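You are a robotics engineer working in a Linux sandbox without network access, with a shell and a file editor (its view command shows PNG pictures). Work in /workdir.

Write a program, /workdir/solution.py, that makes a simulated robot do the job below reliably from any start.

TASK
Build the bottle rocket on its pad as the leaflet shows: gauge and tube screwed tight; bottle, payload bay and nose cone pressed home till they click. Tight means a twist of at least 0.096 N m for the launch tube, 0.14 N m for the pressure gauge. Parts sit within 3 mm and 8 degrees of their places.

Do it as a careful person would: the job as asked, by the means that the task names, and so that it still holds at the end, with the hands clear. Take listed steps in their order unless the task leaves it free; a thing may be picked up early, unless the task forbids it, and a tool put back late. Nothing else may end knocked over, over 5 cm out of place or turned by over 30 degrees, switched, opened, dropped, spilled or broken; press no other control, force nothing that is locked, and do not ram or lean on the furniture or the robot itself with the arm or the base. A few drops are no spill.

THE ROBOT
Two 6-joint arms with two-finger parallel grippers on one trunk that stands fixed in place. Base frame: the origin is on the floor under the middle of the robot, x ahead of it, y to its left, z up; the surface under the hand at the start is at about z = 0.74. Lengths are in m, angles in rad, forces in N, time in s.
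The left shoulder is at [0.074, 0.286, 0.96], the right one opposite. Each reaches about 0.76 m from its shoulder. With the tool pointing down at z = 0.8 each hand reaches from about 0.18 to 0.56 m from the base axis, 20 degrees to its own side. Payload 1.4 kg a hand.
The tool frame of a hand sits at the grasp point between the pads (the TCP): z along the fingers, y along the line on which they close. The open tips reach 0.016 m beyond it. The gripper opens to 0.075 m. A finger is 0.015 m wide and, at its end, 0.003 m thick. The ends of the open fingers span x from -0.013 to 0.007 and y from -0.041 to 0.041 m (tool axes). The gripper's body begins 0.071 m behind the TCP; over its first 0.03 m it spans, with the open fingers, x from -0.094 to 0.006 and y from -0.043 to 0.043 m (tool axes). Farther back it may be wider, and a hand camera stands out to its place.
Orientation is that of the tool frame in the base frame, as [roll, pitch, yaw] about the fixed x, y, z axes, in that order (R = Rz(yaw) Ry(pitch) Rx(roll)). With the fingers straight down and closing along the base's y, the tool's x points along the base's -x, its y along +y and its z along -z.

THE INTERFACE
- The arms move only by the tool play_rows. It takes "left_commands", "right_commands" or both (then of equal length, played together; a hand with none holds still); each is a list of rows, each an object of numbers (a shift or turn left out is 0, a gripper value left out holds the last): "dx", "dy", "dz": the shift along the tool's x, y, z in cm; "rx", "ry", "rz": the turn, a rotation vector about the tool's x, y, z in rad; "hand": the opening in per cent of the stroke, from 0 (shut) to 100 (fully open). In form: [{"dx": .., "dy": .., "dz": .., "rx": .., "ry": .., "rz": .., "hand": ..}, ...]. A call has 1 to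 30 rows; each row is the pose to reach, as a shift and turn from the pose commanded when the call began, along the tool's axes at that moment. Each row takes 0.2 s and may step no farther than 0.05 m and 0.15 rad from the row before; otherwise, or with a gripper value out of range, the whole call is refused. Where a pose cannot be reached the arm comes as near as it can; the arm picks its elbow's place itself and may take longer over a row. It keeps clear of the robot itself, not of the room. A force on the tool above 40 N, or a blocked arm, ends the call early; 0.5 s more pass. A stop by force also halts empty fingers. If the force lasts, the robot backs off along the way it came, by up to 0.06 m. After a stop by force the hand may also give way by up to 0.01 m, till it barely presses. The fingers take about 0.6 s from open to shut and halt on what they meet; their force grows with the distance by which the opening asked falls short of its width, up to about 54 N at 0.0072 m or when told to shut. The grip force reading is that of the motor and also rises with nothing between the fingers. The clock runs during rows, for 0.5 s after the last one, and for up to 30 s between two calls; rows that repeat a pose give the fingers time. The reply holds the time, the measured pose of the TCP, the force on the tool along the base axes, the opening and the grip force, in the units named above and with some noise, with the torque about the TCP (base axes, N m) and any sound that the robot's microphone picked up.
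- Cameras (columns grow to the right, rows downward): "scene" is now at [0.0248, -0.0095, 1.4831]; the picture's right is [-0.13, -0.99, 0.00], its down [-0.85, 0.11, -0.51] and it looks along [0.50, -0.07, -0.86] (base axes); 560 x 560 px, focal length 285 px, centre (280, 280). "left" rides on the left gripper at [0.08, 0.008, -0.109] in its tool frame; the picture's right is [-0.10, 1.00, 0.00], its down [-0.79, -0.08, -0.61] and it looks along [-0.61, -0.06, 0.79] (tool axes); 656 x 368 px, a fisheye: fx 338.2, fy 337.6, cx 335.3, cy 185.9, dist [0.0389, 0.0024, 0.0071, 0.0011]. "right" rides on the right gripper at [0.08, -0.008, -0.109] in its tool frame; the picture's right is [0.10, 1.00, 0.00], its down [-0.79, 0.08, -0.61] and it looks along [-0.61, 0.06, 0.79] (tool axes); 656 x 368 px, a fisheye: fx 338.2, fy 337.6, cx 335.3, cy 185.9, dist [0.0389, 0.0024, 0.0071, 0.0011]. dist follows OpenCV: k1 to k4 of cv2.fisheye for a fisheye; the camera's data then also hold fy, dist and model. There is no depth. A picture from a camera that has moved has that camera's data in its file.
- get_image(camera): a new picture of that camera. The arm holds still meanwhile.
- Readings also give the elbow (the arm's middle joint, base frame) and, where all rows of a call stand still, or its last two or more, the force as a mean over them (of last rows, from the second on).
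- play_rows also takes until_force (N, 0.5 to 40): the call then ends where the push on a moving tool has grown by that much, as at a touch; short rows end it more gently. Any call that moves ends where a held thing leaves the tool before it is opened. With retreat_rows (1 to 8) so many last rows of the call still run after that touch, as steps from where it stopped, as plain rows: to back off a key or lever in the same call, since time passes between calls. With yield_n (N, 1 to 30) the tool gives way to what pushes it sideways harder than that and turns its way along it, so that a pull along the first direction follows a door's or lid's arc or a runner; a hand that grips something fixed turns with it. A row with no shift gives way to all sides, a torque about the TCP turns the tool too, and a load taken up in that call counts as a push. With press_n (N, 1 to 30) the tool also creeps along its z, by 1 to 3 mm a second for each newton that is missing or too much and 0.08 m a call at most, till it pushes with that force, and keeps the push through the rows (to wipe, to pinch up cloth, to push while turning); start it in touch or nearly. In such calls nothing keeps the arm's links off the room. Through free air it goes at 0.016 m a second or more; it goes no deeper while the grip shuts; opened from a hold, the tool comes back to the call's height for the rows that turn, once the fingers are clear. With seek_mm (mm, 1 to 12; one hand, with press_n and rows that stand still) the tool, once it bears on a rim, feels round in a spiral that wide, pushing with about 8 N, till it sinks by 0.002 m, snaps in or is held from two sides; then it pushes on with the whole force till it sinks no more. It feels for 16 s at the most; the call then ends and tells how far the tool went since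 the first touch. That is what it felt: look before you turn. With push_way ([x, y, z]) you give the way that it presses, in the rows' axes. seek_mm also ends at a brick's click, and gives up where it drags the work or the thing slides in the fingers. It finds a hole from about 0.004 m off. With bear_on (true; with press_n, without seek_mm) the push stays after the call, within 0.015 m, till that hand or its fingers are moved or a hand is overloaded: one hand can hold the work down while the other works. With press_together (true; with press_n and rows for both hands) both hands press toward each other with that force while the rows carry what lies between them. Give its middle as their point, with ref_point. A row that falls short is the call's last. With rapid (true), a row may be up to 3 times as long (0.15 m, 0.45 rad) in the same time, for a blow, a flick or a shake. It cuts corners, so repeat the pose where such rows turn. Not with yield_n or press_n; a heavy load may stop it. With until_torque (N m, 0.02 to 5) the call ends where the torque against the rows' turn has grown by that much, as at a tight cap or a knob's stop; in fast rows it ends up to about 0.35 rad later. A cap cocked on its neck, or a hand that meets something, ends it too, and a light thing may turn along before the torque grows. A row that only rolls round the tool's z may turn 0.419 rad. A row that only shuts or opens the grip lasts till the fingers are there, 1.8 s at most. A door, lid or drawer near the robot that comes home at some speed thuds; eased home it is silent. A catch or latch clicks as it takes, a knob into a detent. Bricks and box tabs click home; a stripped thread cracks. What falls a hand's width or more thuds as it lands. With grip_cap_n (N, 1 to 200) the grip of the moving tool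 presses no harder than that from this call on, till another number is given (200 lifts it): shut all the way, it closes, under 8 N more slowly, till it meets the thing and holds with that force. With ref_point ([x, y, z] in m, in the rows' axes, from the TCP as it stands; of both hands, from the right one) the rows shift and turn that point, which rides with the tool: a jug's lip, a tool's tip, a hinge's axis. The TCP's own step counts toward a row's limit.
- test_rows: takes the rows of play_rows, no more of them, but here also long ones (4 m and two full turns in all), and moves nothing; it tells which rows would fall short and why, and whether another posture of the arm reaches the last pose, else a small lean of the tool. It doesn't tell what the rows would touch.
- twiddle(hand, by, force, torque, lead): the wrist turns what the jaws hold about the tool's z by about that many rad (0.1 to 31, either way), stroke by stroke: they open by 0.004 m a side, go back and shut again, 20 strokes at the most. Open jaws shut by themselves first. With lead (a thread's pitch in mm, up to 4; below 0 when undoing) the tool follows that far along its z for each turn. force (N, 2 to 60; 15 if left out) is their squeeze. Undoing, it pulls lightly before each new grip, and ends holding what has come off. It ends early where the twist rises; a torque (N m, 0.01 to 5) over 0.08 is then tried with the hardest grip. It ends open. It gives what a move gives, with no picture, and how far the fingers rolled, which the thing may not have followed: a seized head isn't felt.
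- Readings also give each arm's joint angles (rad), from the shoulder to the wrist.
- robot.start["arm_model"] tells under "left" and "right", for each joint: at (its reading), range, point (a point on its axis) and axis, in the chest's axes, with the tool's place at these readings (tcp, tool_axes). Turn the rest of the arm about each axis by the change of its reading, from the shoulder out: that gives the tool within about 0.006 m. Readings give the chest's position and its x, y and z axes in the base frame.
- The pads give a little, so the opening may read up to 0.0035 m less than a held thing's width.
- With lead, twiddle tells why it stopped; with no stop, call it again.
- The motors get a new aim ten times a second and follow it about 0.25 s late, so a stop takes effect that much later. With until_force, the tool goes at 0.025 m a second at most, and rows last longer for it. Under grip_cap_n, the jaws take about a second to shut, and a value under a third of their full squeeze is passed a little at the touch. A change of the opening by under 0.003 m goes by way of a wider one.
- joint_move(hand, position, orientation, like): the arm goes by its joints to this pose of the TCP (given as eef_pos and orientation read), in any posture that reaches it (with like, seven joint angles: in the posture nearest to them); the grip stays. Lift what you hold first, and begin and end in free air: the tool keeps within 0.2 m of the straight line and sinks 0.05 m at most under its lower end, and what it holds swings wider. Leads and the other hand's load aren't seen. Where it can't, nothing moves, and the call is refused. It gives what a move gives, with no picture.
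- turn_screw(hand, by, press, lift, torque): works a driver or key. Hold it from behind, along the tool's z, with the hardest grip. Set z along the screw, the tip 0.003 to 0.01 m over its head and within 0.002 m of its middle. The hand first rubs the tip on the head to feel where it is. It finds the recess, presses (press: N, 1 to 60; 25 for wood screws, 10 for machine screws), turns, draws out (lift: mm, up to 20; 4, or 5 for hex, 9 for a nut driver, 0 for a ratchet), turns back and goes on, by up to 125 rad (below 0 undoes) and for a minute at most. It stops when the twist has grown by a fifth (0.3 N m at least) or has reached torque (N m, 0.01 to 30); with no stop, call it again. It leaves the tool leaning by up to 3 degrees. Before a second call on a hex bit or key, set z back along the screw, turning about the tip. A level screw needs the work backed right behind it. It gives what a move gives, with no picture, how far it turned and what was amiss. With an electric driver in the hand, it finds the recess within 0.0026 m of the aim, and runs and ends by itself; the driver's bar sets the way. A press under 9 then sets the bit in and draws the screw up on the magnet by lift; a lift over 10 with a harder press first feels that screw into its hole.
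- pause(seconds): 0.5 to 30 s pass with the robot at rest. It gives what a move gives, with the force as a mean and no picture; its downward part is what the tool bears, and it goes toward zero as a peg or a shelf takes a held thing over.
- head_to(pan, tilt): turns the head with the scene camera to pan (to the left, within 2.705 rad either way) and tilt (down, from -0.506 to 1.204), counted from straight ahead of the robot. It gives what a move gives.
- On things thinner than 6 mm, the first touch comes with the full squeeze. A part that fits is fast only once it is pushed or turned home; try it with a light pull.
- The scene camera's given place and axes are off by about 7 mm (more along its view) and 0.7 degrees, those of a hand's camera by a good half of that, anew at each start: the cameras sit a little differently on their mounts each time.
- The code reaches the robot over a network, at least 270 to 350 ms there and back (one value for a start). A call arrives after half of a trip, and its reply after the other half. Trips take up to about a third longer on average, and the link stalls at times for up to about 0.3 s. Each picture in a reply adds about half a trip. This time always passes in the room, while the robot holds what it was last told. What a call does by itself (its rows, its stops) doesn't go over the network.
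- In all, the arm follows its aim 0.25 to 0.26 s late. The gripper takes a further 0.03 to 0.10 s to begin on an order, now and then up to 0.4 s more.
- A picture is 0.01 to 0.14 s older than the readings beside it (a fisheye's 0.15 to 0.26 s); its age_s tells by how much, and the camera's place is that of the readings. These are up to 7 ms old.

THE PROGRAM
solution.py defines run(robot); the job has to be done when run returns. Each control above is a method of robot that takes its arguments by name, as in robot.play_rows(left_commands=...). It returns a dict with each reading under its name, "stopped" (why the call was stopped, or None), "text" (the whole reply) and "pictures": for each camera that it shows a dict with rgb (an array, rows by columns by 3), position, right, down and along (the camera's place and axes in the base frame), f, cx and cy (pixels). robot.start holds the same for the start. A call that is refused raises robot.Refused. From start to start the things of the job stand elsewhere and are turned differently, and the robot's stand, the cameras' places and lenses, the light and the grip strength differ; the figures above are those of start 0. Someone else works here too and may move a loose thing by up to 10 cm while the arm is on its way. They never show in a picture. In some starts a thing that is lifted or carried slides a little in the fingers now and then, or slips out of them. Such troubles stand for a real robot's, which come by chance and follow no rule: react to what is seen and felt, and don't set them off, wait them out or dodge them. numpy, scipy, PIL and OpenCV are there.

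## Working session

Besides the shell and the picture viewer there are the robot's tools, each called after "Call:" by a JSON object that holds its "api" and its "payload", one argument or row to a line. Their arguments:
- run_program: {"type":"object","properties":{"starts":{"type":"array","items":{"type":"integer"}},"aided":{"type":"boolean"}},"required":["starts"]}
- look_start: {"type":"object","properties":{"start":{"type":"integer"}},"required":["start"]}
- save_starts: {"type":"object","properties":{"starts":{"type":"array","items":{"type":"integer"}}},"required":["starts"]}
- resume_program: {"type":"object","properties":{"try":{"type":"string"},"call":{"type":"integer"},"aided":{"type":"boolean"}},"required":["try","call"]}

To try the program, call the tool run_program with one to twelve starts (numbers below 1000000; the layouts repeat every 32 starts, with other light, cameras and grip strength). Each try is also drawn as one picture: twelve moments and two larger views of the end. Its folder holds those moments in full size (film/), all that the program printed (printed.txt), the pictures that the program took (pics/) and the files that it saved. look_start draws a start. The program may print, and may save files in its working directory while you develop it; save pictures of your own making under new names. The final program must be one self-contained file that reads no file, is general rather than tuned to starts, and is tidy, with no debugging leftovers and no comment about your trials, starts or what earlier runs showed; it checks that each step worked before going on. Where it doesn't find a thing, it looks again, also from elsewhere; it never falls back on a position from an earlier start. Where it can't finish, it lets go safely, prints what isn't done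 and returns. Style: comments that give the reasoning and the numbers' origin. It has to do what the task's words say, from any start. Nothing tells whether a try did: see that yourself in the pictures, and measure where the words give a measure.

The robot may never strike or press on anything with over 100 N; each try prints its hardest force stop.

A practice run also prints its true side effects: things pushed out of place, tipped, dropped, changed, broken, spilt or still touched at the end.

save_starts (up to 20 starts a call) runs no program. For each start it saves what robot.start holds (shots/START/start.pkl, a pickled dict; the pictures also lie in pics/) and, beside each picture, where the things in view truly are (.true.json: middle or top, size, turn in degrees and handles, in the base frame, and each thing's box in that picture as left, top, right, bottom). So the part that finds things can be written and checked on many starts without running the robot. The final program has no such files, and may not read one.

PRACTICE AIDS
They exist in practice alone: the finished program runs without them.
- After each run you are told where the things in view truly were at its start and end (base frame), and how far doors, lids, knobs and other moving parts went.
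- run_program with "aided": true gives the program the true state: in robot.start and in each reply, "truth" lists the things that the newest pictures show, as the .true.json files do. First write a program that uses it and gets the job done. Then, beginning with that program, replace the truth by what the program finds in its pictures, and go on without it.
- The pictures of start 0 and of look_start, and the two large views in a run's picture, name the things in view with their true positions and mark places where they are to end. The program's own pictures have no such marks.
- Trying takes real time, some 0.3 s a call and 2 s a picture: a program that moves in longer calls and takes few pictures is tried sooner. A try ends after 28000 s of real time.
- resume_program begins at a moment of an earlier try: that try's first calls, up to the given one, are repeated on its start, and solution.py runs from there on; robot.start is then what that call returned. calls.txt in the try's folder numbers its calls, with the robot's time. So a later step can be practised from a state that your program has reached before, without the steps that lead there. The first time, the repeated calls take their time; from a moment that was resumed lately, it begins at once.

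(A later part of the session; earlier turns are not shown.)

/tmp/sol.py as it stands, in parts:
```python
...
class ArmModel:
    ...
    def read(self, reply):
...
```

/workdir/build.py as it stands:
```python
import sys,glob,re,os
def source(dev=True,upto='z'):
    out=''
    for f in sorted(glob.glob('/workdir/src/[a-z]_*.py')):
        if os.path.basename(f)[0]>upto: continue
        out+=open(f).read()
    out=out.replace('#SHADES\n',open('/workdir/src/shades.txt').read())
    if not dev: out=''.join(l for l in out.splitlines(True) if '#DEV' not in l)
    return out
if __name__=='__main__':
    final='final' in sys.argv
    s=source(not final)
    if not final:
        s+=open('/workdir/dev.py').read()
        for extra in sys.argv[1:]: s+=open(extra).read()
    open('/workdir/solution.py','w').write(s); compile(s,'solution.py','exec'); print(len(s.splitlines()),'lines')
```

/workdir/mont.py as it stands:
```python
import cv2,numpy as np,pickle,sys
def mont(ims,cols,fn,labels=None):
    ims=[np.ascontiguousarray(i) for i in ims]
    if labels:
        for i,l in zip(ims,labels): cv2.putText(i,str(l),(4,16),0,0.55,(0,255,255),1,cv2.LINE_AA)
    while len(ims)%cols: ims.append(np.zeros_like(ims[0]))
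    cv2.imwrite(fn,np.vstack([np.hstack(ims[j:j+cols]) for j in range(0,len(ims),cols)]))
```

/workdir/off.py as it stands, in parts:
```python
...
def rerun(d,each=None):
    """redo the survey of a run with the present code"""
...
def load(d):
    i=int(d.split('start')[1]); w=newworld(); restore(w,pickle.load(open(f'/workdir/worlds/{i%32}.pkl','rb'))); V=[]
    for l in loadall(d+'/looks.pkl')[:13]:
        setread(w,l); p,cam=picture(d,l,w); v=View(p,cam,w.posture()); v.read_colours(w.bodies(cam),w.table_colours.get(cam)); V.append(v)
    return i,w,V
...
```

```bash
cd /workdir && for f in runs/028_start*/log.txt runs/029_start3/log.txt runs/029_start6/log.txt; do echo "--- $f"; grep -E "aligned|  to |press h|click|confirm|TROUBLE" $f | cut -c1-150 | head -75; done | head -230
```

```text
--- runs/028_start*/log.txt
--- runs/029_start3/log.txt
[55] aligned gauge in 2 aside [0. 0. 0.] miss [-0.  -0.2] turn [-0.   0.3 -0.1] h 17.9
[56]   to 4.0 h 5.3 off [ 0.1  1.1 -0.   0.  -0.   0.3] F [ 4.2 -2.2 -0.4] 
[57]   press h 4.4 off [-0.7  0.3 -0.   0.2 -0.1  0. ] F [ 1.1 -0.6  2.2] 
[137] confirm gauge [-0.2  0.1 -0.7] lean 0.7
[162] aligned tube in 2 aside [0. 0. 0.] miss [-0.1 -0.2] turn [-0.2  0.2 -0. ] h 21.2
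[163]   to 9.0 h 12.0 off [ 0.1  0.  -0.   0.2 -0.3  0.1] F [-0.4 -0.4  0.9] 
[164]   to 4.0 h 6.2 off [-0.4 -0.5 -0.   0.2 -0.  -0. ] F [1.3 0.8 2.3] 
[165]   press h 6.4 off [-1.1  0.1  0.   0.1  0.1  0.1] F [4.6 0.5 2.5] 
[239] confirm tube [ 0.1 -0.   1.4] lean 0.7
[265] TROUBLE the seal does not show between the fingers
[307] aligned seal in 6 aside [0. 0. 0.] miss [-0.2  0.1] turn [-0.  -0.1  0.1] h 78.3
[308]   to 72.0 h 76.0 off [ 1.8 -1.5 -0.  -0.3 -0.3 -0.1] F [ 1.1 -1.3  1.6] 
[309]   to 63.0 h 72.6 off [ 1.5 -2.3 -0.1 -0.6 -0.6 -0.1] F [-3.5  3.2  2.8] 
[310]   press h 72.6 off [ 1.6 -1.8 -0.1 -0.6 -0.6 -0.1] F [-1.  -1.3  4. ] 
[311] TROUBLE the left arm was stopped: stopped in row 4 (left hand): the held thing left the tool; the commanded pose is now the measured one
[317] TROUBLE the seal does not show between the fingers
[354] TROUBLE the nose has moved
[381] aligned seal in 3 aside [0. 0. 0.] miss [0.2 0.1] turn [ 0.2 -0.1 -0. ] h 80.8
[382]   to 72.0 h 75.3 off [ 0.1  0.5  0.  -0.1 -0.2 -0. ] F [6.4 0.4 1.8] 
[383]   to 63.0 h 70.1 off [ 0.7  0.7 -0.   0.1 -0.3  0. ] F [7.1 0.4 3. ] 
[384]   press h 68.7 off [ 1.2 -0.5  0.1 -0.2 -0.2 -0.1] F [-1.9 -1.   2.2] 
[398] aligned seal in 7 aside [0. 0. 0.] miss [-1.2 -0.6] turn [-0.2  0.2 -0. ] h 80.3
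[399]   to 72.0 h 72.6 off [-0.5  0.3 -0.1  0.2 -0.1  0.1] F [2.5 0.5 0.7] 
[400]   to 63.0 h 71.7 off [-0.6  0.6 -0.3  1.  -0.3  0.1] F [ 2.5 -0.8  3.6] 
[401]   press h 69.9 off [-0.5 -0.4  0.1 -0.1 -0.6  0.3] F [-6.1 -0.9  2.9] 
[402]   press h 70.0 off [-0.2 -0.6  0.1 -0.1 -0.5  0.2] F [-2.1 -0.5  2.7] 
[412] aligned seal in 3 aside [ 0.3 -1.4  0. ] miss [-0.2 -0.1] turn [0.2 0.2 0.1] h 80.1
[413]   to 72.0 h 71.3 off [-0.6 -1.2  0.1 -0.2 -0.1 -0.1] F [-9.3 -2.3 -0.8] 
[414]   to 63.0 h 69.7 off [ 0.2 -0.1  0.   0.  -0.5 -0.1] F [2.4 1.5 2.1] 
[415]   press h 68.4 off [ 0.5 -1.1  0.1 -0.3 -0.4  0.2] F [-3.3 -0.6  2.6] 
[427] aligned seal in 5 aside [-0.3  1.4  0. ] miss [0.4 0. ] turn [-0.1 -0.  -0. ] h 78.8
[428]   to 72.0 h 71.2 off [-0.1  0.4 -0.   0.2 -0.2 -0. ] F [-5.  -2.4  0.5] 
[429]   to 63.0 h 68.7 off [ 0.3  1.2 -0.1  0.4 -0.5  0.1] F [-4.8 -2.5  2.2] 
[430]   press h 67.5 off [ 1.3 -0.7  0.1 -0.2 -0.6 -0.1] F [-1.6 -0.8  1.8] 
[444] aligned seal in 7 aside [1.4 0.3 0. ] miss [-0.7  0.6] turn [ 0.  -0.   0.1] h 77.2
[445]   to 72.0 h 71.4 off [ 0.4 -0.1  0.  -0.  -0.1 -0.1] F [8.6 2.3 1.8] 
[446]   to 63.0 h 67.5 off [ 0.   1.5 -0.1  0.2 -0.3  0.1] F [3.  0.7 2.3] 
[447]   to 54.0 h 63.4 off [ 0.9  2.9 -0.2  0.9 -0.7  0.1] F [ 0.9 -0.3  2. ] 
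[448]   press h 48.2 off [-1.2 -5.7  0.7 -2.5 -0.  -0.1] F [-2.2 -1.1  0.6] 
[449]   press h 33.6 off [-1.3 -5.3  0.7 -2.4  0.  -0. ] F [-1.6 -0.4 -0.1] 
[450]   press h 19.9 off [-0.8 -6.2  0.7 -2.4 -0.  -0.1] F [0.1 1.  0.3] 
[451]   press h 5.0 off [-1.7 -6.2  0.7 -2.4 -0.  -0.1] F [-0.3  0.3  0.2] 
[456] confirm seal [0.  0.  0.7] lean 0.0
[487] aligned collar in 5 aside [0. 0. 0.] miss [ 0.  -0.1] turn [0.  0.  0.3] h 27.9
[488]   to 21.0 h 21.7 off [ 2.5  1.7 -0.   0.3 -0.6 -0.2] F [ 0.3 -0.6  1.2] 
[489]   to 12.0 h 19.0 off [ 4.5  3.7 -0.1  0.7 -1.2 -0.2] F [1.2 1.  1. ] 
[490]   press h 18.8 off [ 4.1  3.7 -0.   0.5 -1.1 -0.1] F [-1.4 -1.3  2.8] 
[500] aligned collar in 3 aside [0. 0. 0.] miss [ 0.4 -0.2] turn [ 0.  -0.   0.1] h 23.5
[501]   to 21.0 h 20.9 off [ 2.1  0.9 -0.   0.5 -0.7 -0.1] F [-0.6 -0.1  1.5] 
[502]   to 12.0 h 18.3 off [ 2.3  0.8 -0.1  0.6 -1.1 -0.2] F [-0.4 -0.2  1.7] 
[503]   press h 9.7 off [ 0.2 -0.7 -0.   0.4 -0.3  0.1] F [-0.2  1.   0.3] 
[504]   press h 1.3 off [ 0.4 -0.5 -0.   0.4 -0.3  0.2] F [0.4 0.2 1.1] 
[505]   press h 0.6 off [ 1.2  0.  -0.   0.5 -0.5  0. ] F [ 0.4 -0.8  4.1] 
[510] confirm collar [ 0.8 -0.3  0.6] lean 0.3
[544] aligned can in 4 aside [0. 0. 0.] miss [0.1 0.1] turn [-0.   0.  -0.1] h 6.7
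[545]   to 1.0 h -0.1 off [-0.2  0.1 -0.   0.3 -0.4  0.1] F [-0.1  0.1 -0.1] 
[546]   to -2.0 h -0.5 off [ 0.7 -0.9 -0.   0.4 -0.5 -0.1] F [-3.4 -0.9  1.8] 
[547]   press h -0.8 off [ 0.3  0.3 -0.   0.3 -0.4 -0. ] F [0.8 0.2 3.8] 
[552] confirm can [0.5 0.5 0.2] lean 0.5
[569] confirm can [0.1 0.  0.5] lean 0.2
[600] aligned fin in 7 aside [0. 0. 0.] miss [-0.2 -0.4] turn [ 0.1  0.1 -0.1] h 50.2
[601]   to 37.3 h 45.5 off [ 1.8  0.9 -0.3  0.1 -0.9  0. ] F [1.  1.6 1.9] 
[610] aligned fin in 2 aside [0. 0. 0.] miss [-0.1  0. ] turn [ 0.2 -0.  -0. ] h 49.7
[611]   to 37.3 h 40.1 off [ 0.  -0.2 -0.1  0.  -0.1  0. ] F [3.4 3.6 0.1] 
[612]   to 28.3 h 34.2 off [ 0.3  0.1 -0.1  0.3 -0.4  0.1] F [-0.6  1.2  0. ] 
[613]   press h 27.1 off [-4.1  0.2  0.8  0.7  1.6 -0.1] F [ 0.  -0.7  0.2] 
[614]   press h 24.2 off [-3.8  0.7  0.8  1.   1.5 -0.1] F [ 0.  -0.2  1.6] 
[615]   press h 21.1 off [-3.5  0.6  0.8  1.   1.5 -0.2] F [ 0.  -0.3  1.4] 
[616]   press h 17.5 off [-3.3  0.7  0.8  0.9  1.6 -0.1] F [-0.5 -0.1  1.9] 
[617]   press h 13.1 off [-2.9  0.7  0.8  0.9  1.4 -0.1] F [-0.7 -0.9  0.6] 
[618]   press h 7.7 off [-2.8  0.   0.8  0.8  1.5 -0.2] F [-0.1  0.4  0.4] 
[619]   press h 4.2 off [-2.8  0.7  0.8  1.   1.5 -0.2] F [ 0.1 -0.8  1.5] 
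[620]   press h -0.3 off [-2.8  0.8  0.8  0.8  1.5 -0.2] F [-0.5  0.4  2. ] 
[625] confirm fin [1.4 1.3 1.2] lean 1.1
[640] TROUBLE the fin is not well between the fingers
--- runs/029_start6/log.txt
[58] aligned gauge in 7 aside [0. 0. 0.] miss [-0.2 -1.6] turn [ 0.1  0.1 -0.3] h 13.6
[59]   to 4.0 h 10.8 off [ 1.3 -0.4 -0.   0.2 -0.  -0.6] F [-1.2 -0.5  2.9] 
[73] aligned gauge in 7 aside [0. 0. 0.] miss [-0.2  0.2] turn [ 0.3  0.1 -0.1] h 13.8
[74]   to 4.0 h 8.6 off [-0.1  0.5  0.  -0.2  0.2  0.2] F [-4.4 -2.   0.7] 
[75]   press h 5.8 off [-0.  -0.3  0.  -0.1  0.2  0.2] F [-3.3 -0.3  2.5] 
[76]   press h 5.7 off [ 0.1 -0.3  0.  -0.1  0.2  0.2] F [-0.2 -0.6  3. ] 
[157] confirm gauge [-0.5  0.1 -0.7] lean 0.4
[182] aligned tube in 3 aside [0. 0. 0.] miss [-0.1 -0.4] turn [-0.2 -0.  -0.1] h 19.8
[183]   to 9.0 h 14.8 off [ 0.3 -1.5 -0.  -0.1 -0.2 -0. ] F [0.1 0.9 2.5] 
[197] aligned tube in 7 aside [0. 0. 0.] miss [ 0.7 -0.3] turn [-0.1 -0.1  0.1] h 14.4
[198]   to 9.0 h 14.0 off [ 0.2 -0.6 -0.  -0.3 -0.3 -0. ] F [-3.2  4.3  2.9] 
[207] aligned tube in 2 aside [ 1.6 -1.3  0. ] miss [-0.2  0.3] turn [0.2 0.2 0. ] h 20.8
[208]   to 9.0 h 15.2 off [-1.8 -1.8 -0.  -0.3 -0.3 -0.1] F [-3.2  3.8  3.6] 
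[218] aligned tube in 3 aside [-1.6  1.3  0. ] miss [-0.1 -0.2] turn [-0.1 -0.   0. ] h 15.9
[219]   to 9.0 h 9.9 off [ 1.  -1.5 -0.  -0.3 -0.4  0. ] F [0.1 0.9 0.8] 
[220]   to 4.0 h 5.9 off [ 1.8 -1.8 -0.  -0.5 -0.6  0. ] F [ 1.5 -1.3  0.7] 
[221]   press h 5.6 off [ 1.7 -1.7 -0.  -0.5 -0.6  0. ] F [ 1.4 -2.1  3. ] 
[305] confirm tube [ 0.1 -0.1 -1.1] lean 0.7
[336] aligned seal in 7 aside [0. 0. 0.] miss [-0.3 -0.2] turn [0.1 0.1 0. ] h 84.4
[337]   to 72.0 h 80.4 off [ 0.5 -2.4 -0.  -0.5 -0.5 -0.1] F [ 0.5 -0.4  1.8] 
[351] aligned seal in 7 aside [0. 0. 0.] miss [-1.1  1.6] turn [0.4 0.2 0.1] h 86.1
[352]   to 72.0 h 77.3 off [-0.2 -0.2 -0.  -0.3 -0.1  0.3] F [ 2.2 -2.3  0.6] 
[361] aligned seal in 2 aside [ 0.9 -1.   0. ] miss [0.2 0. ] turn [-0.   0.2 -0.1] h 89.3
[362]   to 72.0 h 79.6 off [-0.4 -0.2  0.  -0.1 -0.1  0. ] F [ 0.3 -0.8  1.2] 
[371] aligned seal in 2 aside [-0.9  1.   0. ] miss [-0.   0.1] turn [-0.1 -0.2 -0. ] h 85.7
[372]   to 72.0 h 78.3 off [ 1.2 -1.9 -0.  -0.3 -0.4 -0. ] F [-0.1  1.   1.5] 
[386] aligned seal in 7 aside [1.  0.9 0. ] miss [-0.4  0.4] turn [ 0.1  0.1 -0. ] h 87.3
[387]   to 72.0 h 80.4 off [ 0.5 -0.6  0.  -0.2 -0.2  0. ] F [ 0.6 -1.3  0.8] 
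[401] aligned seal in 7 aside [-1.  -0.9  0. ] miss [-0.2 -0.2] turn [-0.  -0.2 -0.1] h 82.5
[402]   to 72.0 h 77.2 off [ 0.7 -1.  -0.  -0.6 -0.3  0. ] F [ 1.3 -0.5  1.4] 
[412] aligned seal in 3 aside [ 2.  -0.1  0. ] miss [ 0.1 -0.2] turn [0.1 0.  0. ] h 88.6
[413]   to 72.0 h 80.0 off [0.1 0.  0.  0.1 0.1 0. ] F [ 0.5 -1.1  1.8] 
[426] aligned seal in 6 aside [-0.1 -2.   0. ] miss [0.3 0. ] turn [-0.1 -0.3  0. ] h 83.2
[427]   to 72.0 h 76.1 off [-1.5 -1.4  0.  -0.1  0.1 -0.1] F [-3.7  5.4 -0.4] 
[428]   to 63.0 h 72.6 off [ 0.6 -1.6  0.  -0.4 -0.2 -0.1] F [ 0.2 -1.1  0.5] 
[429]   press h 72.3 off [ 0.1 -1.4  0.  -0.4 -0.2 -0. ] F [-0.4  0.9  0. ] 
[438] aligned seal in 2 aside [0.1 2.  0. ] miss [-0.2 -0.2] turn [ 0.1 -0.  -0.2] h 84.2
[439] TROUBLE the left arm was stopped: stopped in row 3 (left hand): the held thing left the tool; the commanded pose is now the measured one
[443] TROUBLE the left arm was stopped: stopped in row 3 (left hand): the held thing left the tool; the commanded pose is now the measured one
[462] aligned seal in 2 aside [0. 0. 0.] miss [0.1 0.3] turn [ 0.1  0.1 -0.1] h 84.8
[463]   to 72.0 h 76.9 off [ 0.8 -0.7  0.  -0.2 -0.2  0.1] F [ 4.9 -5.4  1.6] 
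[464]   to 63.0 h 70.7 off [ 1.5 -1.9  0.  -0.6 -0.5  0.1] F [-6.3  6.2 -0.9] 
[465]   press h 70.6 off [ 1.5 -1.9  0.  -0.4 -0.1  0. ] F [-1.3  0.3  1.5] 
[479] aligned seal in 7 aside [0. 0. 0.] miss [-1.  -0.5] turn [-0.1 -0.2 -0. ] h 77.7
[480]   to 72.0 h 72.6 off [ 0.8 -1.2  0.  -0.6 -0.3 -0.1] F [ 0.5 -0.4 -1. ] 
[481]   to 63.0 h 68.1 off [ 1.9 -2.6  0.  -0.9 -0.5 -0.1] F [ 2.3 -2.7  1.5] 
[482]   press h 67.1 off [ 1.7 -2.3  0.  -0.9 -0.5 -0.2] F [-0.8 -1.   1.7] 
[494] TROUBLE the left arm was stopped: stopped in row 1 (left hand): the held thing left the tool; the commanded pose is now the measured one
[500] TROUBLE the seal does not show between the fingers
[509] TROUBLE no way to bring the seal to its place
[509] TROUBLE no way to bring the seal to its place
[509] TROUBLE no way to bring the seal to its place
[509] TROUBLE no way to bring the seal to its placegrep: runs/028_start*/log.txt: No such file or directory
```

```bash
cd /workdir && export OMP_NUM_THREADS=1 OPENBLAS_NUM_THREADS=1 && cat off.py sh.py && python3 sh.py 029_start2 282,338,373,378 cols=2
```

```text
# offline helpers: exec'd on top of the program's source
import sys,pickle,json,time,os,glob
sys.path.insert(0,'/workdir')
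import build as _b
open('/tmp/sol.py','w').write(_b.source(upto=os.environ.get('UPTO','z')))
exec(compile(open('/tmp/sol.py').read(),'/tmp/sol.py','exec'))
from mont import mont
np.set_printoptions(precision=2,suppress=True,linewidth=200)
NAMES={'launch pad':'pad','neck seal':'seal','release collar':'collar','fin can':'can','rocket fin':'fin','ballast weight':'ballast','rolled parachute':'chute','launch tube':'tube','rocket bottle':'bottle','payload bay':'bay','nose cone':'nose','pressure gauge':'gauge','fin holder':'rack','bottle holder':'stand'}
def truepose(t):
    n=NAMES[t['name']]; R=rot_z(t['yaw']*DEG); p=np.array([*t['centre'][:2],t['foot_top_z'][0]])
    if n=='pad': p=p-R@[0.010,0,0]
    if n=='fin': p=p-R@[0.0275,0,0]
    return n,frame(p,R)
def layout(i):
    import tab; T=tab.things(i%32); out={}
    for k,t in T.items():
        if k!='fins': n,P=truepose(t); out[n]=P
    if 'rack' not in out:
        P=[truepose(t)[1] for t in T['fins']]
        out['rack']=frame([*(np.mean([p[:3,3] for p in P],0)+P[0][:3,0]*.0255)[:2],TABLE],P[0][:3,:3])
    P=out['tube']; out['stand']=frame([*(P[:3,3]-P[:3,0]*.05)[:2],TABLE],P[:3,:3]@rot_z(TURN/2))
    return out
def overlay(w,view,zoom=1,crop=None,gamma=.8):
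    im=(255*(np.clip(view.rgb[:,:,::-1],0,255)/255.)**gamma).astype(np.uint8)
    o=np.zeros(2)
    if crop: o=np.array(crop[:2]); im=im[crop[1]:crop[3],crop[0]:crop[2]]
    im=cv2.resize(im,None,fx=zoom,fy=zoom,interpolation=cv2.INTER_CUBIC)
    nodes=[t for t in w.things if t.known()]+(view.camera.parent.fingers if view.camera is not w.head_camera else [])
    for n,(e,c,s) in view.outlines(nodes,w.bodies(view.camera)).items():
        for p,cc in zip(view.project(carry(n.pose(),e[:,:3])),c):
            cv2.circle(im,tuple((((p-o+.5)*zoom-.5)*16).astype(int).tolist()),int(6+4*zoom),(255,255,0) if cc[0]!=cc[1] else (255,0,255),-1,cv2.LINE_AA,4)
    return im
_d=open('/workdir/dev.py').read()
exec(_d[_d.index('def snapshot'):_d.index('class Tap')]); exec(_d[_d.index('def loadall'):_d.index('CPU=[0]')])
from PIL import Image
class FakeRobot:
    def __init__(s,i=0): s.start=pickle.load(open(f'/workdir/shots/{i}/start.pkl','rb'))
def rundir(r):
    return glob.glob(f'/workdir/runs/{r}')[0] if '_' in str(r) else sorted(glob.glob(f'/workdir/runs/{int(r):03d}_*'))[0]
def newworld():
    r=FakeRobot(); return World(r.start,functools.partial(Arm,r))
def picture(d,l,w):
    cam=w.state.members[l['camera']]; name='scene' if cam is w.head_camera else cam.parent.name
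    return dict(l['pic'],rgb=np.array(Image.open(picfiles(d).get(l['n'],f"{d}/pics/000_{name}.png")).convert('RGB'))),cam
@functools.lru_cache(None)
def picfiles(d):
    calls=[int(x.split()[0]) for x in open(d+'/calls.txt') if 'get_image' in x]
    fs=sorted((f for f in glob.glob(d+'/pics/*.png') if not os.path.basename(f).startswith('000')),key=lambda f:int(os.path.basename(f).split('_')[0]))
    return dict(zip(calls[::-1],fs[::-1]))
def replay(d,l,w=None):
    """restore the world before a logged look, and redo it"""
    w=w or newworld(); restore(w,l['world']); p,cam=picture(d,l,w); M=w.state.members
    return w,w.study(p,cam,[M[k] for k in l['focus']],l['search'])
def setread(w,l):
    M=w.state.members
    for a in w.arms:
        e=l['world']['members'][M.index(a)]; T=e['reading']
        a.read({f'{a.name}_eef_pos':T[:3,3],f'{a.name}_orientation':Rotation.from_matrix(T[:3,:3]).as_euler('xyz'),f'{a.name}_finger_gap':e['gap'],f'{a.name}_wrist_force':e['force'],f'{a.name}_moment':e['moment']})
    w.head.local=l['world']['members'][M.index(w.head)]['local']
def note(*a): pass
def rerun(d,each=None):
    """redo the survey of a run with the present code"""
    L=loadall(d+'/looks.pkl'); r=FakeRobot(); r.head_to=lambda **k:None; j=Job(r); w=j.world; M=w.state.members; it=iter(L); j.views=[]
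    for a in w.arms: a.camera.local=L[0]['world']['members'][M.index(a.camera)]['local']
    def look(arm=None,*focus,widely=False):
        l=next(it); setread(w,l); p,cam=picture(d,l,w); v=w.study(p,cam,focus,widely); j.views.append(v)
        if each: each(w,v,l)
        return v
    j.look=j.look_from_above=look; j.travel=j.park=lambda *a,**k:None; j.survey()
    return j
def errors(w,i):
    L=layout(i); out={}
    for k,T in L.items():
        t=w.parts[k]
        out[k]=(t.place()-T[:3,3])*1e3 if t.known() else None
    return out
def load(d):
    i=int(d.split('start')[1]); w=newworld(); restore(w,pickle.load(open(f'/workdir/worlds/{i%32}.pkl','rb'))); V=[]
    for l in loadall(d+'/looks.pkl')[:13]:
        setread(w,l); p,cam=picture(d,l,w); v=View(p,cam,w.posture()); v.read_colours(w.bodies(cam),w.table_colours.get(cam)); V.append(v)
    return i,w,V
def atlook(r,n):
    """a Job whose world is as it was just after the look at call n"""
    d=rundir(r); l=[l for l in loadall(d+'/looks.pkl') if l['n']==n][0]; j=Job(FakeRobot()); w,v=replay(d,l,j.world); j.view=v
    if l.get('grip'): j.grip=Grip(**l['grip'])
    return j
def show(r,ns,out='v/a.png',cols=2,after=True,zoom=1,crop=None):
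    d=rundir(r); L=loadall(d+'/looks.pkl'); ims=[]
    for l in L:
        if l['n'] in ns:
            w,v=replay(d,l); im=overlay(w,v,zoom,crop); im=cv2.resize(im,(656,368)) if im.shape[0]==560 and not crop else im
            cv2.putText(im,str(l['n']),(5,20),0,.6,(0,255,0),2); ims.append(im)
    ims+=[ims[0]*0]*(-len(ims)%cols)
    cv2.imwrite(out,np.vstack([np.hstack(ims[k:k+cols]) for k in range(0,len(ims),cols)]))
exec(open('/workdir/off.py').read())
a=sys.argv; o=dict(x.split('=') for x in a[3:])
show(a[1],[int(x) for x in a[2].split(',')],cols=int(o.get('cols',2)),zoom=float(o.get('zoom',1)),crop=eval(o.get('crop','None')))
```

View /workdir/v/a.png

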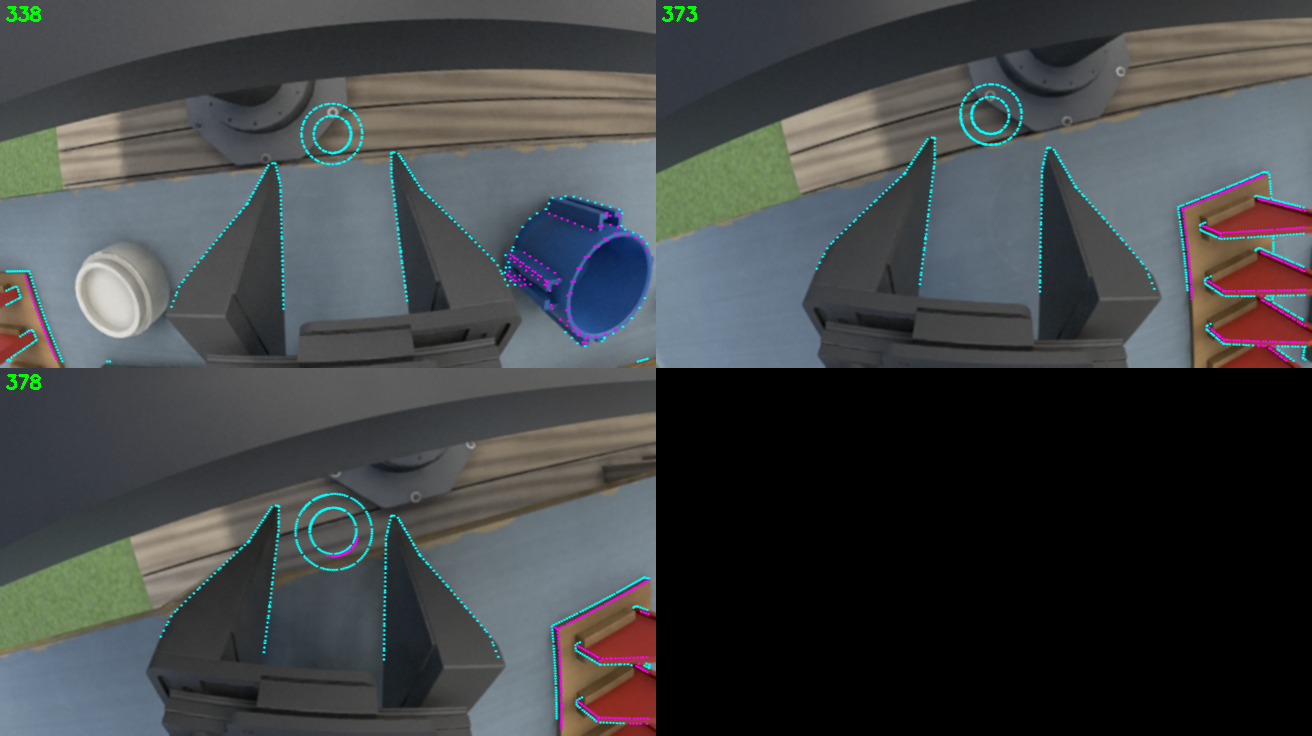

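```bash
cd /workdir && ls runs | tr '\n' ' ' && cat sv.py && nproc && cat an6.py
```

```text
002_start1 004_start0 005_start0 006_start0 007_start0 007_start4 008_start4 009_start4 010_start4 011_start4 012_start4 013_start4 014_start4 015_start4 016_start4 017_start4 018_start4 019_start4 020_start4 021_start4 022_start4 022_start7 023_start0 023_start1 023_start2 024_start1 024_start11 024_start14 024_start17 024_start22 024_start23 024_start24 024_start28 024_start5 024_start9 025_start4 026_start4 027_start4 027_start9 028_start0 028_start2 028_start4 028_start7 029_start2 029_start3 029_start6 029_start7 029_start8 exec(open('/workdir/off.py').read())
from multiprocessing import Pool
def one(d):
    i=int(d.split('start')[1]); j=rerun(d); w=j.world; E=errors(w,i); m=np.median([e for e in E.values() if e is not None],0)
    s=f'{d[-11:]:>11} off {m[:2].round(0)} '
    for k,e in E.items():
        p=j.polls.get(k,[]); p=sorted(p,reverse=True); best=p[0][0] if p else -1
        rival=max([x[0] for x in p[1:] if norm(np.subtract(x[1],p[0][1]))>.03],default=0)
        if e is None: s+=f' {k}:MISSING{p}'
        elif norm(e-m)>7 or (k!='tube' and (best<.45 or rival>best-.2)): s+=f' {k}:{(e-m)[:2].round(0)} {best}/{rival}'+(f'{p[1][1]}' if rival>best-.2 and len(p)>1 else '')
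    l=w.parts['leaflet']; s+=f" leaf {l.found} {l.place()[:2].round(2)} {heading(l.pose()[:3,0])/DEG:.0f} {j.polls['leaflet'][0][0] if j.polls['leaflet'] else ''}"
    v=next(w.revisit(j.views[:1])); im=overlay(w,v,1)[130:400,60:500]
    pickle.dump(snapshot(w),open(f'/workdir/worlds/{i%32}.pkl','wb'))
    return s,im
os.makedirs('worlds',exist_ok=True)
ds=[d for p in sys.argv[1:] for d in sorted(glob.glob(f'/workdir/runs/{p}*'))]
with Pool(2) as P: R=P.map(one,ds)
for s,_ in R: print(s)
ims=[im for _,im in R][:12]; ims+=[ims[0]*0]*(-len(ims)%3)
cv2.imwrite('v/a.png',np.vstack([np.hstack(ims[k:k+3]) for k in range(0,len(ims),3)]))
2
exec(open('/workdir/off.py').read())
import re,collections
R=collections.defaultdict(list)
for d in sorted(glob.glob('runs/02[89]_*')+glob.glob('runs/03*')):
    f=d+'/log.txt' if os.path.exists(d+'/log.txt') else d+'/printed.txt'
    if not os.path.exists(d+'/looks.pkl') or not os.path.exists(f): continue
    lines={int(m[1]):m[2] for m in re.finditer(r'^\[(\d+)\] look (.*)$',open(f).read(),re.M)}
    for l in loadall(d+'/looks.pkl'):
        M=l['world']['members']
        if not l['focus'] or l['n'] not in lines: continue
        e=M[l['focus'][0]]
        if e['parent'] in (0,2):
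            m=re.search(e['kind']+r' (\S+) e\[([^\]]*)\]',lines[l['n']])
            if not m: continue
            err=norm(np.array(m[2].split(),float)); own=M[l['camera']]['parent']==e['parent']
            R[e['kind'],'own' if own else 'helper','held' if err<14 else 'gone'].append(float(m[1]))
for k in sorted(R):
    v=np.array(R[k]); print(*k,len(v),'nan',np.isnan(v).sum(),np.nanpercentile(v,[0,5,25,50,100]) if np.isfinite(v).any() else '')
```

```bash
cd /workdir && export OMP_NUM_THREADS=1 OPENBLAS_NUM_THREADS=1 && cat > sv2.py <<'E'
exec(open('/workdir/off.py').read())
from multiprocessing import Pool
def one(d):
    i=int(d.split('start')[1]); j=rerun(d); w=j.world
    return {k:sorted([x[0] for x in p],reverse=True)[:2] for k,p in j.polls.items()}
ds=[d for p in sys.argv[1:] for d in sorted(glob.glob(f'/workdir/runs/{p}*'))]
with Pool(2) as P: R=P.map(one,ds)
for k in R[0]: print(k,sorted(r[k][0] for r in R if r.get(k))[:8],'rivals',sorted((r[k][1] for r in R if len(r.get(k,[]))>1),reverse=True)[:4])
E
time python3 sv2.py 023 024 028 029
```

```text
Traceback (most recent call last):
  File "/workdir/sv2.py", line 8, in <module>
    for k in R[0]: print(k,sorted(r[k][0] for r in R if r.get(k))[:8],'rivals',sorted((r[k][1] for r in R if len(r.get(k,[]))>1),reverse=True)[:4])
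                           ~~~~~~^^^^^^^^^^^^^^^^^^^^^^^^^^^^^^^^
  File "/workdir/sv2.py", line 8, in <genexpr>
    for k in R[0]: print(k,sorted(r[k][0] for r in R if r.get(k))[:8],'rivals',sorted((r[k][1] for r in R if len(r.get(k,[]))>1),reverse=True)[:4])
                                                        ^^^^^
AttributeError: 'NoneType' object has no attribute 'get'

real	2m11.470s
user	4m0.687s
sys	0m1.210s
```

```bash
cd /workdir && export OMP_NUM_THREADS=1 OPENBLAS_NUM_THREADS=1 && sed -i 's/with Pool(2) as P: R=P.map(one,ds)/with Pool(2) as P: R=[r for r in P.map(one,ds,1) if r]/' sv2.py && (python3 sv2.py 023 024 029 > sv2.out 2>&1 &) ; cat src/b_shape.py | sed -n 100,164p; cat src/h_space.py
```

```text
        """From each point to the bulk; below 0 inside it."""
        bulk = self.bulk
        out = abs(points[:, None] - bulk[:, :3]) - bulk[:, 3:6]
        side = norm(np.maximum(out[..., :2], 0)) + np.minimum(out[..., :2].max(-1), 0) - bulk[:, 6]
        top = out[..., 2]
        return (np.hypot(np.maximum(side, 0), np.maximum(top, 0))
                + np.minimum(np.maximum(side, top), 0)).min(1)

    def edges(self, eye):
        """Points and tangents, about 1 mm apart, of all that may show as an edge from eye."""
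        out = [self.marks]
        for x, y, r0, z0, r1, z1, _ in self.cones:
            if abs(z1 - z0) < 1.1 * MM:
                continue
            # A cone's outline is the pair of its lines whose tangent plane holds the eye.
            reach = r0 + (r1 - r0) / (z1 - z0) * (eye[2] - z0)
            away = math.hypot(eye[0] - x, eye[1] - y)
            if abs(reach) >= away:
                continue
            n = math.ceil(math.hypot(r1 - r0, z1 - z0) / MM)
            along = (np.arange(n)[:, None] + 0.5) / n
            for sign in (-1, 1):
                way = level(heading(eye[:2] - [x, y]) + sign * math.acos(reach / away))
                a, b = r0 * way + [x, y, z0], r1 * way + [x, y, z1]
                out.append(np.hstack([a + along * (b - a), np.tile(unit(b - a), (n, 1))]))
        return np.vstack(out)

    def cast(self, eye, rays, R):
        """Which unit rays may meet this shape, how far along they do, and on which face.

        eye is in the shape's frame, the rays are in axes in which the shape is turned by R."""
        to = self.centre - eye
        gap = to @ to - self.radius ** 2
        near = np.flatnonzero(rays @ (R @ to) > (math.sqrt(gap) if gap > 0 else -9))
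        if not len(near):
            return near, np.zeros(0), near
        d = rays[near] @ R
        hits, faces = [], []
        with np.errstate(divide='ignore', invalid='ignore'):
            if len(self.cones):
                x, y, r0, z0, r1, z1, ids = self.cones.T
                dx, dy, dz = d.T[:, :, None]
                ox, oy, oz = eye[0] - x, eye[1] - y, eye[2] - z0
                flat = z1 == z0
                k = (r1 - r0) / (z1 - z0)
                reach = r0 + k * oz
                a = dx * dx + dy * dy - (k * dz) ** 2
                b = ox * dx + oy * dy - reach * k * dz
                root = np.sqrt(b * b - a * (ox * ox + oy * oy - reach * reach))
                for sign in (-1, 1):
                    t = np.where(flat, -oz / dz, (sign * root - b) / a)
                    share = np.where(flat, (np.hypot(ox + t * dx, oy + t * dy) - r0) / (r1 - r0),
                                     (oz + t * dz) / (z1 - z0))
                    hits.append(np.where((t > 0) & (share >= 0) & (share <= 1), t, np.inf))
                    faces.append(np.broadcast_to(ids.astype(int), t.shape))
            for planes, ids in self.blocks:
                slope = d @ planes[:, :3].T
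                t = -(planes[:, :3] @ eye + planes[:, 3]) / slope
                enter = np.where(slope < 0, t, -np.inf)
                first, last = enter.max(1), np.where(slope >= 0, t, np.inf).min(1)
                hits.append(np.where((first < last) & (first > 0), first, np.inf)[:, None])
                faces.append(ids[enter.argmax(1)][:, None])
        hits, faces = np.hstack(hits), np.hstack(faces)
        best = np.arange(len(near)), hits.argmin(1)
        return near, hits[best], faces[best]


# ---------------------------------------------------------------------------
# Keeping clear of things
# ---------------------------------------------------------------------------

ROOMY = 0.035       # clearances are not told apart beyond this
STROKE = 0.075      # the gripper's full opening


def finger_balls():
    """Balls (x, y, z, radius) that fill the finger on the +y side."""
    balls = []
    for z in (13.7, 8, 1, -7, -15, -24, -34, -45, -55):
        front, back, inner, outer, thin = (np.interp(-z, -FINGER[:, 0], c) for c in FINGER.T[1:])
        for share in np.linspace(0, 1, math.ceil((front - back) / (9 - min(z, 0) / 8)) + 1):
            r = (outer + share * (thin - outer) - inner) / 2
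            balls.append((front - r + share * (back - front + 2 * r), inner + r, z, r))
    return np.array(balls) * MM


FINGER_BALLS = finger_balls()
# The gripper's body, its motor, the camera and its stalk; all are 4 mm larger than life.
BODY_BALLS = np.array(
    [(x, y, -84, 22) for x in (-78, -56, -32, -10) for y in (-38, -13, 13, 38)]
    + [(-44, 0, z, 42) for z in (-125, -160)] + [(80, y, -110, 19) for y in (-7, 7)]
    + [(x, 0, -128 + x / 5, 12) for x in (5, 25, 45, 62)]) * MM


def hand_balls(gap, load=np.zeros((0, 4))):
    """The hand's balls and those of its load, for an opening or for each of a stack of openings."""
    balls = np.vstack([BODY_BALLS, load, FINGER_BALLS, FINGER_BALLS * [1, -1, 1, 1]])
    side = np.repeat([0, 0.5, -0.5], [len(BODY_BALLS) + len(load), len(FINGER_BALLS), len(FINGER_BALLS)])
    return balls + np.multiply.outer(gap, np.outer(side, [0, 1, 0, 0]))


def link_balls(points):
    """Balls along the forearm and the wrist."""
    share = np.linspace(0, 1, 6)[:, None]
    line = points[..., 2:3, :] * (1 - share) + points[..., 3:4, :] * share
    line = np.concatenate([line, points[..., 4:5, :]], -2)
    return np.concatenate([line, np.full(line.shape[:-1] + (1,), 0.055)], -1)


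def placed(T, balls):
    centres = carry(T, balls[..., :3])
    return np.concatenate([centres, np.broadcast_to(balls[..., 3:], centres.shape[:-1] + (1,))], -1)


def room_between(a, b):
    """The narrowest gap between two sets of balls."""
    return (cdist(a[:, :3], b[:, :3]) - a[:, 3:] - b[:, 3]).min()


class Space:
    """What one arm has to keep clear of."""

    def __init__(self, world, arm, ignore=(), loaded=False, other_arm=True):
        self.arm = arm
        self.solids = [(inv(t.pose()), t.shape) for t in world.things if t.known()
                       and not any(t.rides_on(n) for n in (*ignore, arm))] + [(np.eye(4), TRUNK)]
        self.load = np.vstack([np.zeros((0, 4))] + [np.pad(carry(t.local, t.shape.skin), ((0, 0), (0, 1)))
                                                    for t in world.things if loaded and t.parent is arm])
        other = world.arms[world.arms[0] is arm]
        self.other = np.vstack([link_balls(other.points), placed(other.tool, BODY_BALLS[::3]),
                                [[*other.tool[:3, 3], 0.05]]]) if other_arm else np.zeros((0, 4))

    def clearance(self, q, gap, grazing=False):
        """How far the arm stays from everything, for each of a stack of joint readings.

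        With grazing, the fingertips may come down to the table."""
        points, _, tool = self.arm.chain(q)
        balls = np.concatenate([link_balls(points), placed(tool, hand_balls(gap, self.load))], 1)
        centres, radii = balls[..., :3].reshape(-1, 3), balls[..., 3].ravel()
        room = centres[:, 2] - radii - TABLE
        if grazing:
            room[(radii < 0.005) & (room > -0.0015)] += 0.01
        room = np.minimum(room, ROOMY)
        for T, shape in self.solids:
            middle = carry(inv(T), shape.centre)
            near = np.flatnonzero(centres[:, 2] - radii < middle[2] + shape.radius + ROOMY)
            near = near[norm(centres[near] - middle) - radii[near] < shape.radius + ROOMY]
            if len(near):
                room[near] = np.minimum(room[near], shape.distance(carry(T, centres[near])) - radii[near])
        room = room.reshape(len(q), -1).min(1)
        coarse = balls[:, ::3]
        if len(self.other):
            apart = norm(coarse[:, :, None, :3] - self.other[:, :3]) - self.other[:, 3] - 0.02
            room = np.minimum(room, (apart.min(2) - coarse[..., 3]).min(1))
        # The arm's own foot is a column 0.05 m in radius under its shoulder.
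        camera = carry(tool, BODY_BALLS[18, :3]) - shoulder(self.arm.side)
        return np.minimum(room, np.where(camera[:, 2] < 0.08, norm(camera[:, :2]) - 0.07, ROOMY))

    def sweep(self, a, b):
        """Joint readings from a to b, close enough together for nothing to slip between them."""
        return np.linspace(a, b, 2 + int(self.length(a, b) / 0.008))

    @staticmethod
    def length(a, b):
        """About how far the hand's farthest point goes; the figures are each joint's lever."""
        return norm((a - b) * [0.5, 0.5, 0.4, 0.24, 0.18, 0.12])

    def stops(self, start, goal):
        """Where a path may turn: above and behind both of its ends, and high over the table."""
        arm, poses = self.arm, []
        for q in (start, goal):
            T = arm.chain(q)[2]
            back, home = -T[:3, 2], -level(q[0])
            poses += [shifted(T, way * far) for far in (0.03, 0.07, 0.13, 0.2)
                      for way in (UP, back, unit(UP + home), unit(UP + 3 * home))]
        for bearing in np.linspace(start[0], goal[0], 3):
            poses += [frame(shoulder(arm.side) + out * level(bearing) + up * UP, pointing(bearing, tilt))
                      for out, up, tilt in ((0.3, 0, 0.1), (0.45, 0.03, 0.55), (0.33, 0.17, 0.5),
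                                            (0.48, 0.17, 0.9))]
        stops = arm.solve(np.array(poses))
        return np.vstack([start, goal, stops[slack(stops) > 0.03]])

    def path(self, goal, gap):
        """The shortest way by some stops that keeps clear, as closely spaced joint readings."""
        stops = self.stops(self.arm.q, goal)
        ends, at_ends = self.arm.chain(stops[:2])[2][:, :3, 3], self.clearance(stops[:2], gap)

        def spare(q, wanted):
            """Near its ends a path can't be asked for more room than the ends have."""
            away = norm(self.arm.chain(q)[2][:, None, :3, 3] - ends)
            asked = at_ends - 0.0015 + wanted * 10 * np.maximum(away - 0.05, 0)
            return self.clearance(q, gap) - np.minimum(wanted, asked.min(1))

        for wanted in (0.025, 0.008):
            cost = self.length(stops[:, None], stops) + 0.03
            bad = spare(stops, wanted) < 0
            cost[bad] = cost[:, bad] = 0
            proved = set()
            for _ in range(120):
                _, before = dijkstra(cost, indices=1, return_predecessors=True)
                if before[0] < 0:
                    break
                route = [0]
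                while route[-1] != 1:
                    route.append(before[route[-1]])
                legs = list(zip(route, route[1:]))
                for i, j in legs:
                    if (i, j) not in proved and spare(self.sweep(stops[i], stops[j]), wanted).min() < 0:
                        cost[i, j] = cost[j, i] = 0
                        break
                    proved.add((i, j))
                else:
                    return np.vstack([self.sweep(stops[i], stops[j])[1:] for i, j in legs])
        raise Trouble(f'no clear way for the {self.arm.name} arm')
```

```bash
cd /workdir && export OMP_NUM_THREADS=1 OPENBLAS_NUM_THREADS=1 && cat > mv.py <<'E'
import sys,pickle,numpy as np
np.set_printoptions(precision=1,suppress=True,linewidth=200)
f=open(f'runs/{sys.argv[1]}/moves.pkl','rb'); lo,hi=map(int,sys.argv[2:4]); o=None
while True:
    try: m=pickle.load(f)
    except EOFError: break
    if lo<=m['n']<=hi and (len(sys.argv)<5 or m['arm'][0]==sys.argv[4]):
        if o is None: o=m['read'][:3,3]
        print(m['n'],m['arm'][0],m['rows'],'cmd',(m['cmd'][:3,3]-o)*1e3,'read',(m['read'][:3,3]-o)*1e3,'lag',(m['read'][:3,3]-m['cmd'][:3,3])*1e3,'lead',m['lead'][:3]*1e3,'F',m['force'],'gap %.1f'%(m['gap']*1e3))
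E
python3 mv.py 029_start6 170 222; cat sv2.out
```

```text
170 l 10 cmd [-1.4 -2.6  1.6] read [0. 0. 0.] lag [ 1.4  2.6 -1.6] lead [0. 0. 3.] F [ 4.8 -7.2  0.1] gap 18.0
172 l 1 cmd [-0.8 -1.6 -3.3] read [-0.1 -1.6 -2.8] lag [0.7 0.  0.5] lead [0. 0. 3.] F [ 1.  -1.3  0. ] gap 18.0
173 l 1 cmd [ -1.5  -1.7 -10.5] read [-0.4 -1.1 -9.6] lag [1.1 0.6 0.9] lead [-0.6  0.  -0.2] F [-4.1  5.8 -0.9] gap 18.0
174 r 23 cmd [125.9 -19.1  -4.7] read [130.1 -18.6  -5.7] lag [ 4.2  0.5 -1. ] lead [0. 0. 3.] F [-1.9  0.4  0.1] gap 55.8
177 l 1 cmd [ -2.4  -1.7 -13.4] read [ -0.2  -1.5 -11. ] lag [2.2 0.2 2.4] lead [-1.  -0.5 -1. ] F [ 1.1 -2.8  1.9] gap 18.0
178 l 1 cmd [ -3.3  -1.3 -14.4] read [ -2.3  -0.3 -15. ] lag [ 1.   1.  -0.6] lead [-2.  -0.1 -1. ] F [ 1.1 -1.  -1.1] gap 18.0
181 l 1 cmd [ -3.   -2.3 -15.2] read [ -2.5  -0.7 -15.2] lag [ 0.5  1.6 -0. ] lead [-1.1 -0.9 -1. ] F [-1.5  1.9 -0.1] gap 18.0
182 l 1 cmd [ -2.5  -3.  -16.2] read [ -1.8  -1.3 -15.5] lag [0.7 1.7 0.7] lead [-0.6 -1.6 -1. ] F [-0.6  1.8 -0.3] gap 18.0
183 l 2 cmd [ -2.6  -3.2 -27.2] read [ -1.6  -3.  -20.5] lag [1.  0.2 6.7] lead [-0.6 -1.6 -1. ] F [0.1 0.9 2.5] gap 18.0
184 l 3 cmd [-2.4 -2.8 -3.2] read [-2.4 -1.7 -8.6] lag [-0.   1.1 -5.4] lead [-0.6 -1.6 -1. ] F [-2.9  3.8 -1.5] gap 18.0
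185 l 1 cmd [ -2.4  -3.  -12.3] read [ -1.4  -2.7 -11.5] lag [1.  0.3 0.8] lead [-0.6 -1.6 -1. ] F [ 0.2 -0.4  0.5] gap 18.0
188 l 1 cmd [ -3.4  -3.5 -13.5] read [ -2.4  -2.2 -13.6] lag [ 1.   1.3 -0.1] lead [-0.6 -1.6 -1. ] F [ 0.5 -0.1  0.5] gap 18.0
189 l 1 cmd [ -3.7  -3.4 -14.5] read [ -2.6  -2.  -15.7] lag [ 1.1  1.4 -1.2] lead [-0.9 -1.5 -1. ] F [ 0.6 -1.2 -0.8] gap 18.0
192 l 1 cmd [ -4.1  -3.6 -15.2] read [ -2.9  -1.8 -16.9] lag [ 1.2  1.8 -1.7] lead [-1.  -1.5 -1. ] F [ 0.3 -1.1 -0.5] gap 18.0
193 l 1 cmd [ -4.2  -4.  -16.2] read [ -2.3  -2.6 -18.1] lag [ 1.9  1.4 -1.9] lead [-1.1 -1.9 -1. ] F [ 1.7 -1.6  0.2] gap 18.0
194 l 1 cmd [ -4.8  -3.6 -16.7] read [ -2.7  -2.6 -18.5] lag [ 2.1  1.  -1.8] lead [-1.8 -1.5 -1. ] F [ 3.4 -3.8 -1.7] gap 18.0
195 l 1 cmd [ -5.2  -3.3 -17.2] read [ -3.9  -2.4 -20.6] lag [ 1.3  0.9 -3.4] lead [-2.1 -1.1 -1. ] F [ 2.6 -2.7  0.3] gap 18.0
196 l 1 cmd [ -4.5  -3.1 -17.3] read [ -3.5  -2.  -21. ] lag [ 1.   1.1 -3.7] lead [-1.4 -1.  -1. ] F [ 0.5 -1.4  0. ] gap 18.0
197 l 1 cmd [ -4.   -3.3 -17.3] read [ -3.6  -2.  -20.9] lag [ 0.4  1.3 -3.6] lead [-1.  -1.2 -1. ] F [ 1.8 -0.5 -0.4] gap 18.0
198 l 2 cmd [ -3.6  -3.7 -27.3] read [ -2.8  -2.8 -21.3] lag [0.8 0.9 6. ] lead [-0.5 -1.4 -1. ] F [-3.2  4.3  2.9] gap 18.0
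199 l 3 cmd [-3.4 -3.2 -3.3] read [-1.5 -1.8 -7.1] lag [ 1.9  1.4 -3.8] lead [-0.5 -1.4 -1. ] F [ 4.5 -6.   0. ] gap 18.0
200 l 1 cmd [ -3.2  -3.3 -12.4] read [ -1.8  -2.1 -13.3] lag [ 1.4  1.2 -0.9] lead [-0.5 -1.4 -1. ] F [ 1.9 -2.7  0.4] gap 18.0
203 l 1 cmd [ -0.9  -4.3 -12.8] read [ -0.3  -3.  -12.3] lag [0.6 1.3 0.5] lead [-0.5 -1.4 -1. ] F [-1.8  2.1 -0.8] gap 18.0
204 l 1 cmd [ -1.1  -4.1 -13.9] read [  0.4  -3.1 -11.6] lag [1.5 1.  2.3] lead [-0.7 -1.2 -1. ] F [ 3.8 -5.5  0.7] gap 18.0
207 l 1 cmd [ -1.5  -3.3 -14.7] read [  0.   -2.6 -14. ] lag [1.5 0.7 0.7] lead [-1.5 -0.8 -1. ] F [ 0.7 -1.9  0.3] gap 18.0
208 l 3 cmd [ -1.6  -3.5 -26.8] read [ -1.9  -4.5 -19.6] lag [-0.3 -1.   7.2] lead [-1.5 -0.8 -1. ] F [-3.2  3.8  3.6] gap 18.0
209 l 3 cmd [-1.4 -3.1 -2.8] read [-1.6 -3.  -6.7] lag [-0.2  0.1 -3.9] lead [-1.5 -0.8 -1. ] F [-1.4  0.9  0. ] gap 18.0
210 l 1 cmd [ -1.5  -3.3 -11.9] read [ -0.9  -3.9 -10.1] lag [ 0.6 -0.6  1.8] lead [-1.5 -0.8 -1. ] F [ 1.4 -0.6  0.2] gap 18.0
213 l 1 cmd [ -6.   -1.  -13.3] read [ -4.6  -1.  -18.8] lag [ 1.4 -0.  -5.5] lead [-1.5 -0.8 -1. ] F [ 3.1 -2.2 -0.2] gap 18.0
214 l 1 cmd [ -5.7  -0.7 -14.3] read [ -4.5  -0.3 -18.1] lag [ 1.2  0.4 -3.8] lead [-1.3 -0.5 -1. ] F [ 4.9 -7.1 -0.8] gap 18.0
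217 l 1 cmd [ -5.7  -1.3 -14.3] read [ -5.2  -0.2 -18.9] lag [ 0.5  1.1 -4.6] lead [-1.2 -0.6 -1. ] F [ 0.4 -0.3  0.7] gap 18.0
218 l 1 cmd [ -5.1  -2.  -15.3] read [ -4.4  -0.8 -18.5] lag [ 0.7  1.2 -3.2] lead [-0.6 -1.3 -1. ] F [ 1.4 -1.1 -0.2] gap 18.0
219 l 2 cmd [ -5.2  -2.2 -26.4] read [ -3.5  -2.4 -24.6] lag [ 1.7 -0.2  1.8] lead [-0.6 -1.3 -1. ] F [0.1 0.9 0.8] gap 18.0
220 l 1 cmd [ -5.2  -2.3 -31.5] read [ -2.7  -2.7 -28.7] lag [ 2.5 -0.4  2.8] lead [-0.6 -1.3 -1. ] F [ 1.5 -1.3  0.7] gap 18.3
221 l 3 cmd [ -8.9   1.3 -39.9] read [ -2.8  -2.6 -29. ] lag [ 6.1 -3.9 10.9] lead [-0.6 -1.3 -1. ] F [ 1.4 -2.1  3. ] gap 18.3
222 r 23 cmd [-240.7 -437.7  116.3] read [-234.2 -442.1  113.9] lag [ 6.5 -4.4 -2.4] lead [0. 0. 3.] F [ 1.3 -2.8  2.2] gap 55.8
pad [0.87, 0.88, 0.89, 0.9, 0.9, 0.9, 0.91, 0.91] rivals []
leaflet [0.04, 0.04, 0.1, 0.13, 0.14, 0.19, 0.19, 0.23] rivals [0.34, 0.33, 0.3, 0.3]
rack [0.81, 0.82, 0.82, 0.83, 0.83, 0.84, 0.84, 0.84] rivals []
stand [0.75, 0.8, 0.81, 0.82, 0.83, 0.83, 0.86, 0.87] rivals []
can [0.92, 0.93, 0.93, 0.93, 0.93, 0.93, 0.93, 0.94] rivals []
collar [0.64, 0.82, 0.83, 0.85, 0.89, 0.9, 0.91, 0.91] rivals [0.57]
nose [0.93, 0.94, 0.94, 0.95, 0.95, 0.95, 0.95, 0.95] rivals []
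bay [0.65, 0.73, 0.75, 0.8, 0.8, 0.81, 0.83, 0.83] rivals [0.78, 0.6, 0.57, 0.48]
gauge [0.63, 0.66, 0.67, 0.69, 0.7, 0.71, 0.71, 0.71] rivals [0.62, 0.61, 0.6, 0.6]
chute [0.53, 0.6, 0.68, 0.69, 0.69, 0.69, 0.7, 0.7] rivals [0.53, -0.26, -0.28, -0.28]
seal [0.53, 0.55, 0.65, 0.66, 0.7, 0.7, 0.7, 0.71] rivals [0.66, 0.45, 0.44, 0.43]
ballast [0.21, 0.57, 0.63, 0.63, 0.66, 0.67, 0.67, 0.69] rivals [0.35, 0.35, 0.33, 0.28]
bottle [0.58, 0.6, 0.6, 0.6, 0.6, 0.61, 0.61, 0.63] rivals [0.11, 0.08, -0.23, -0.24]
```

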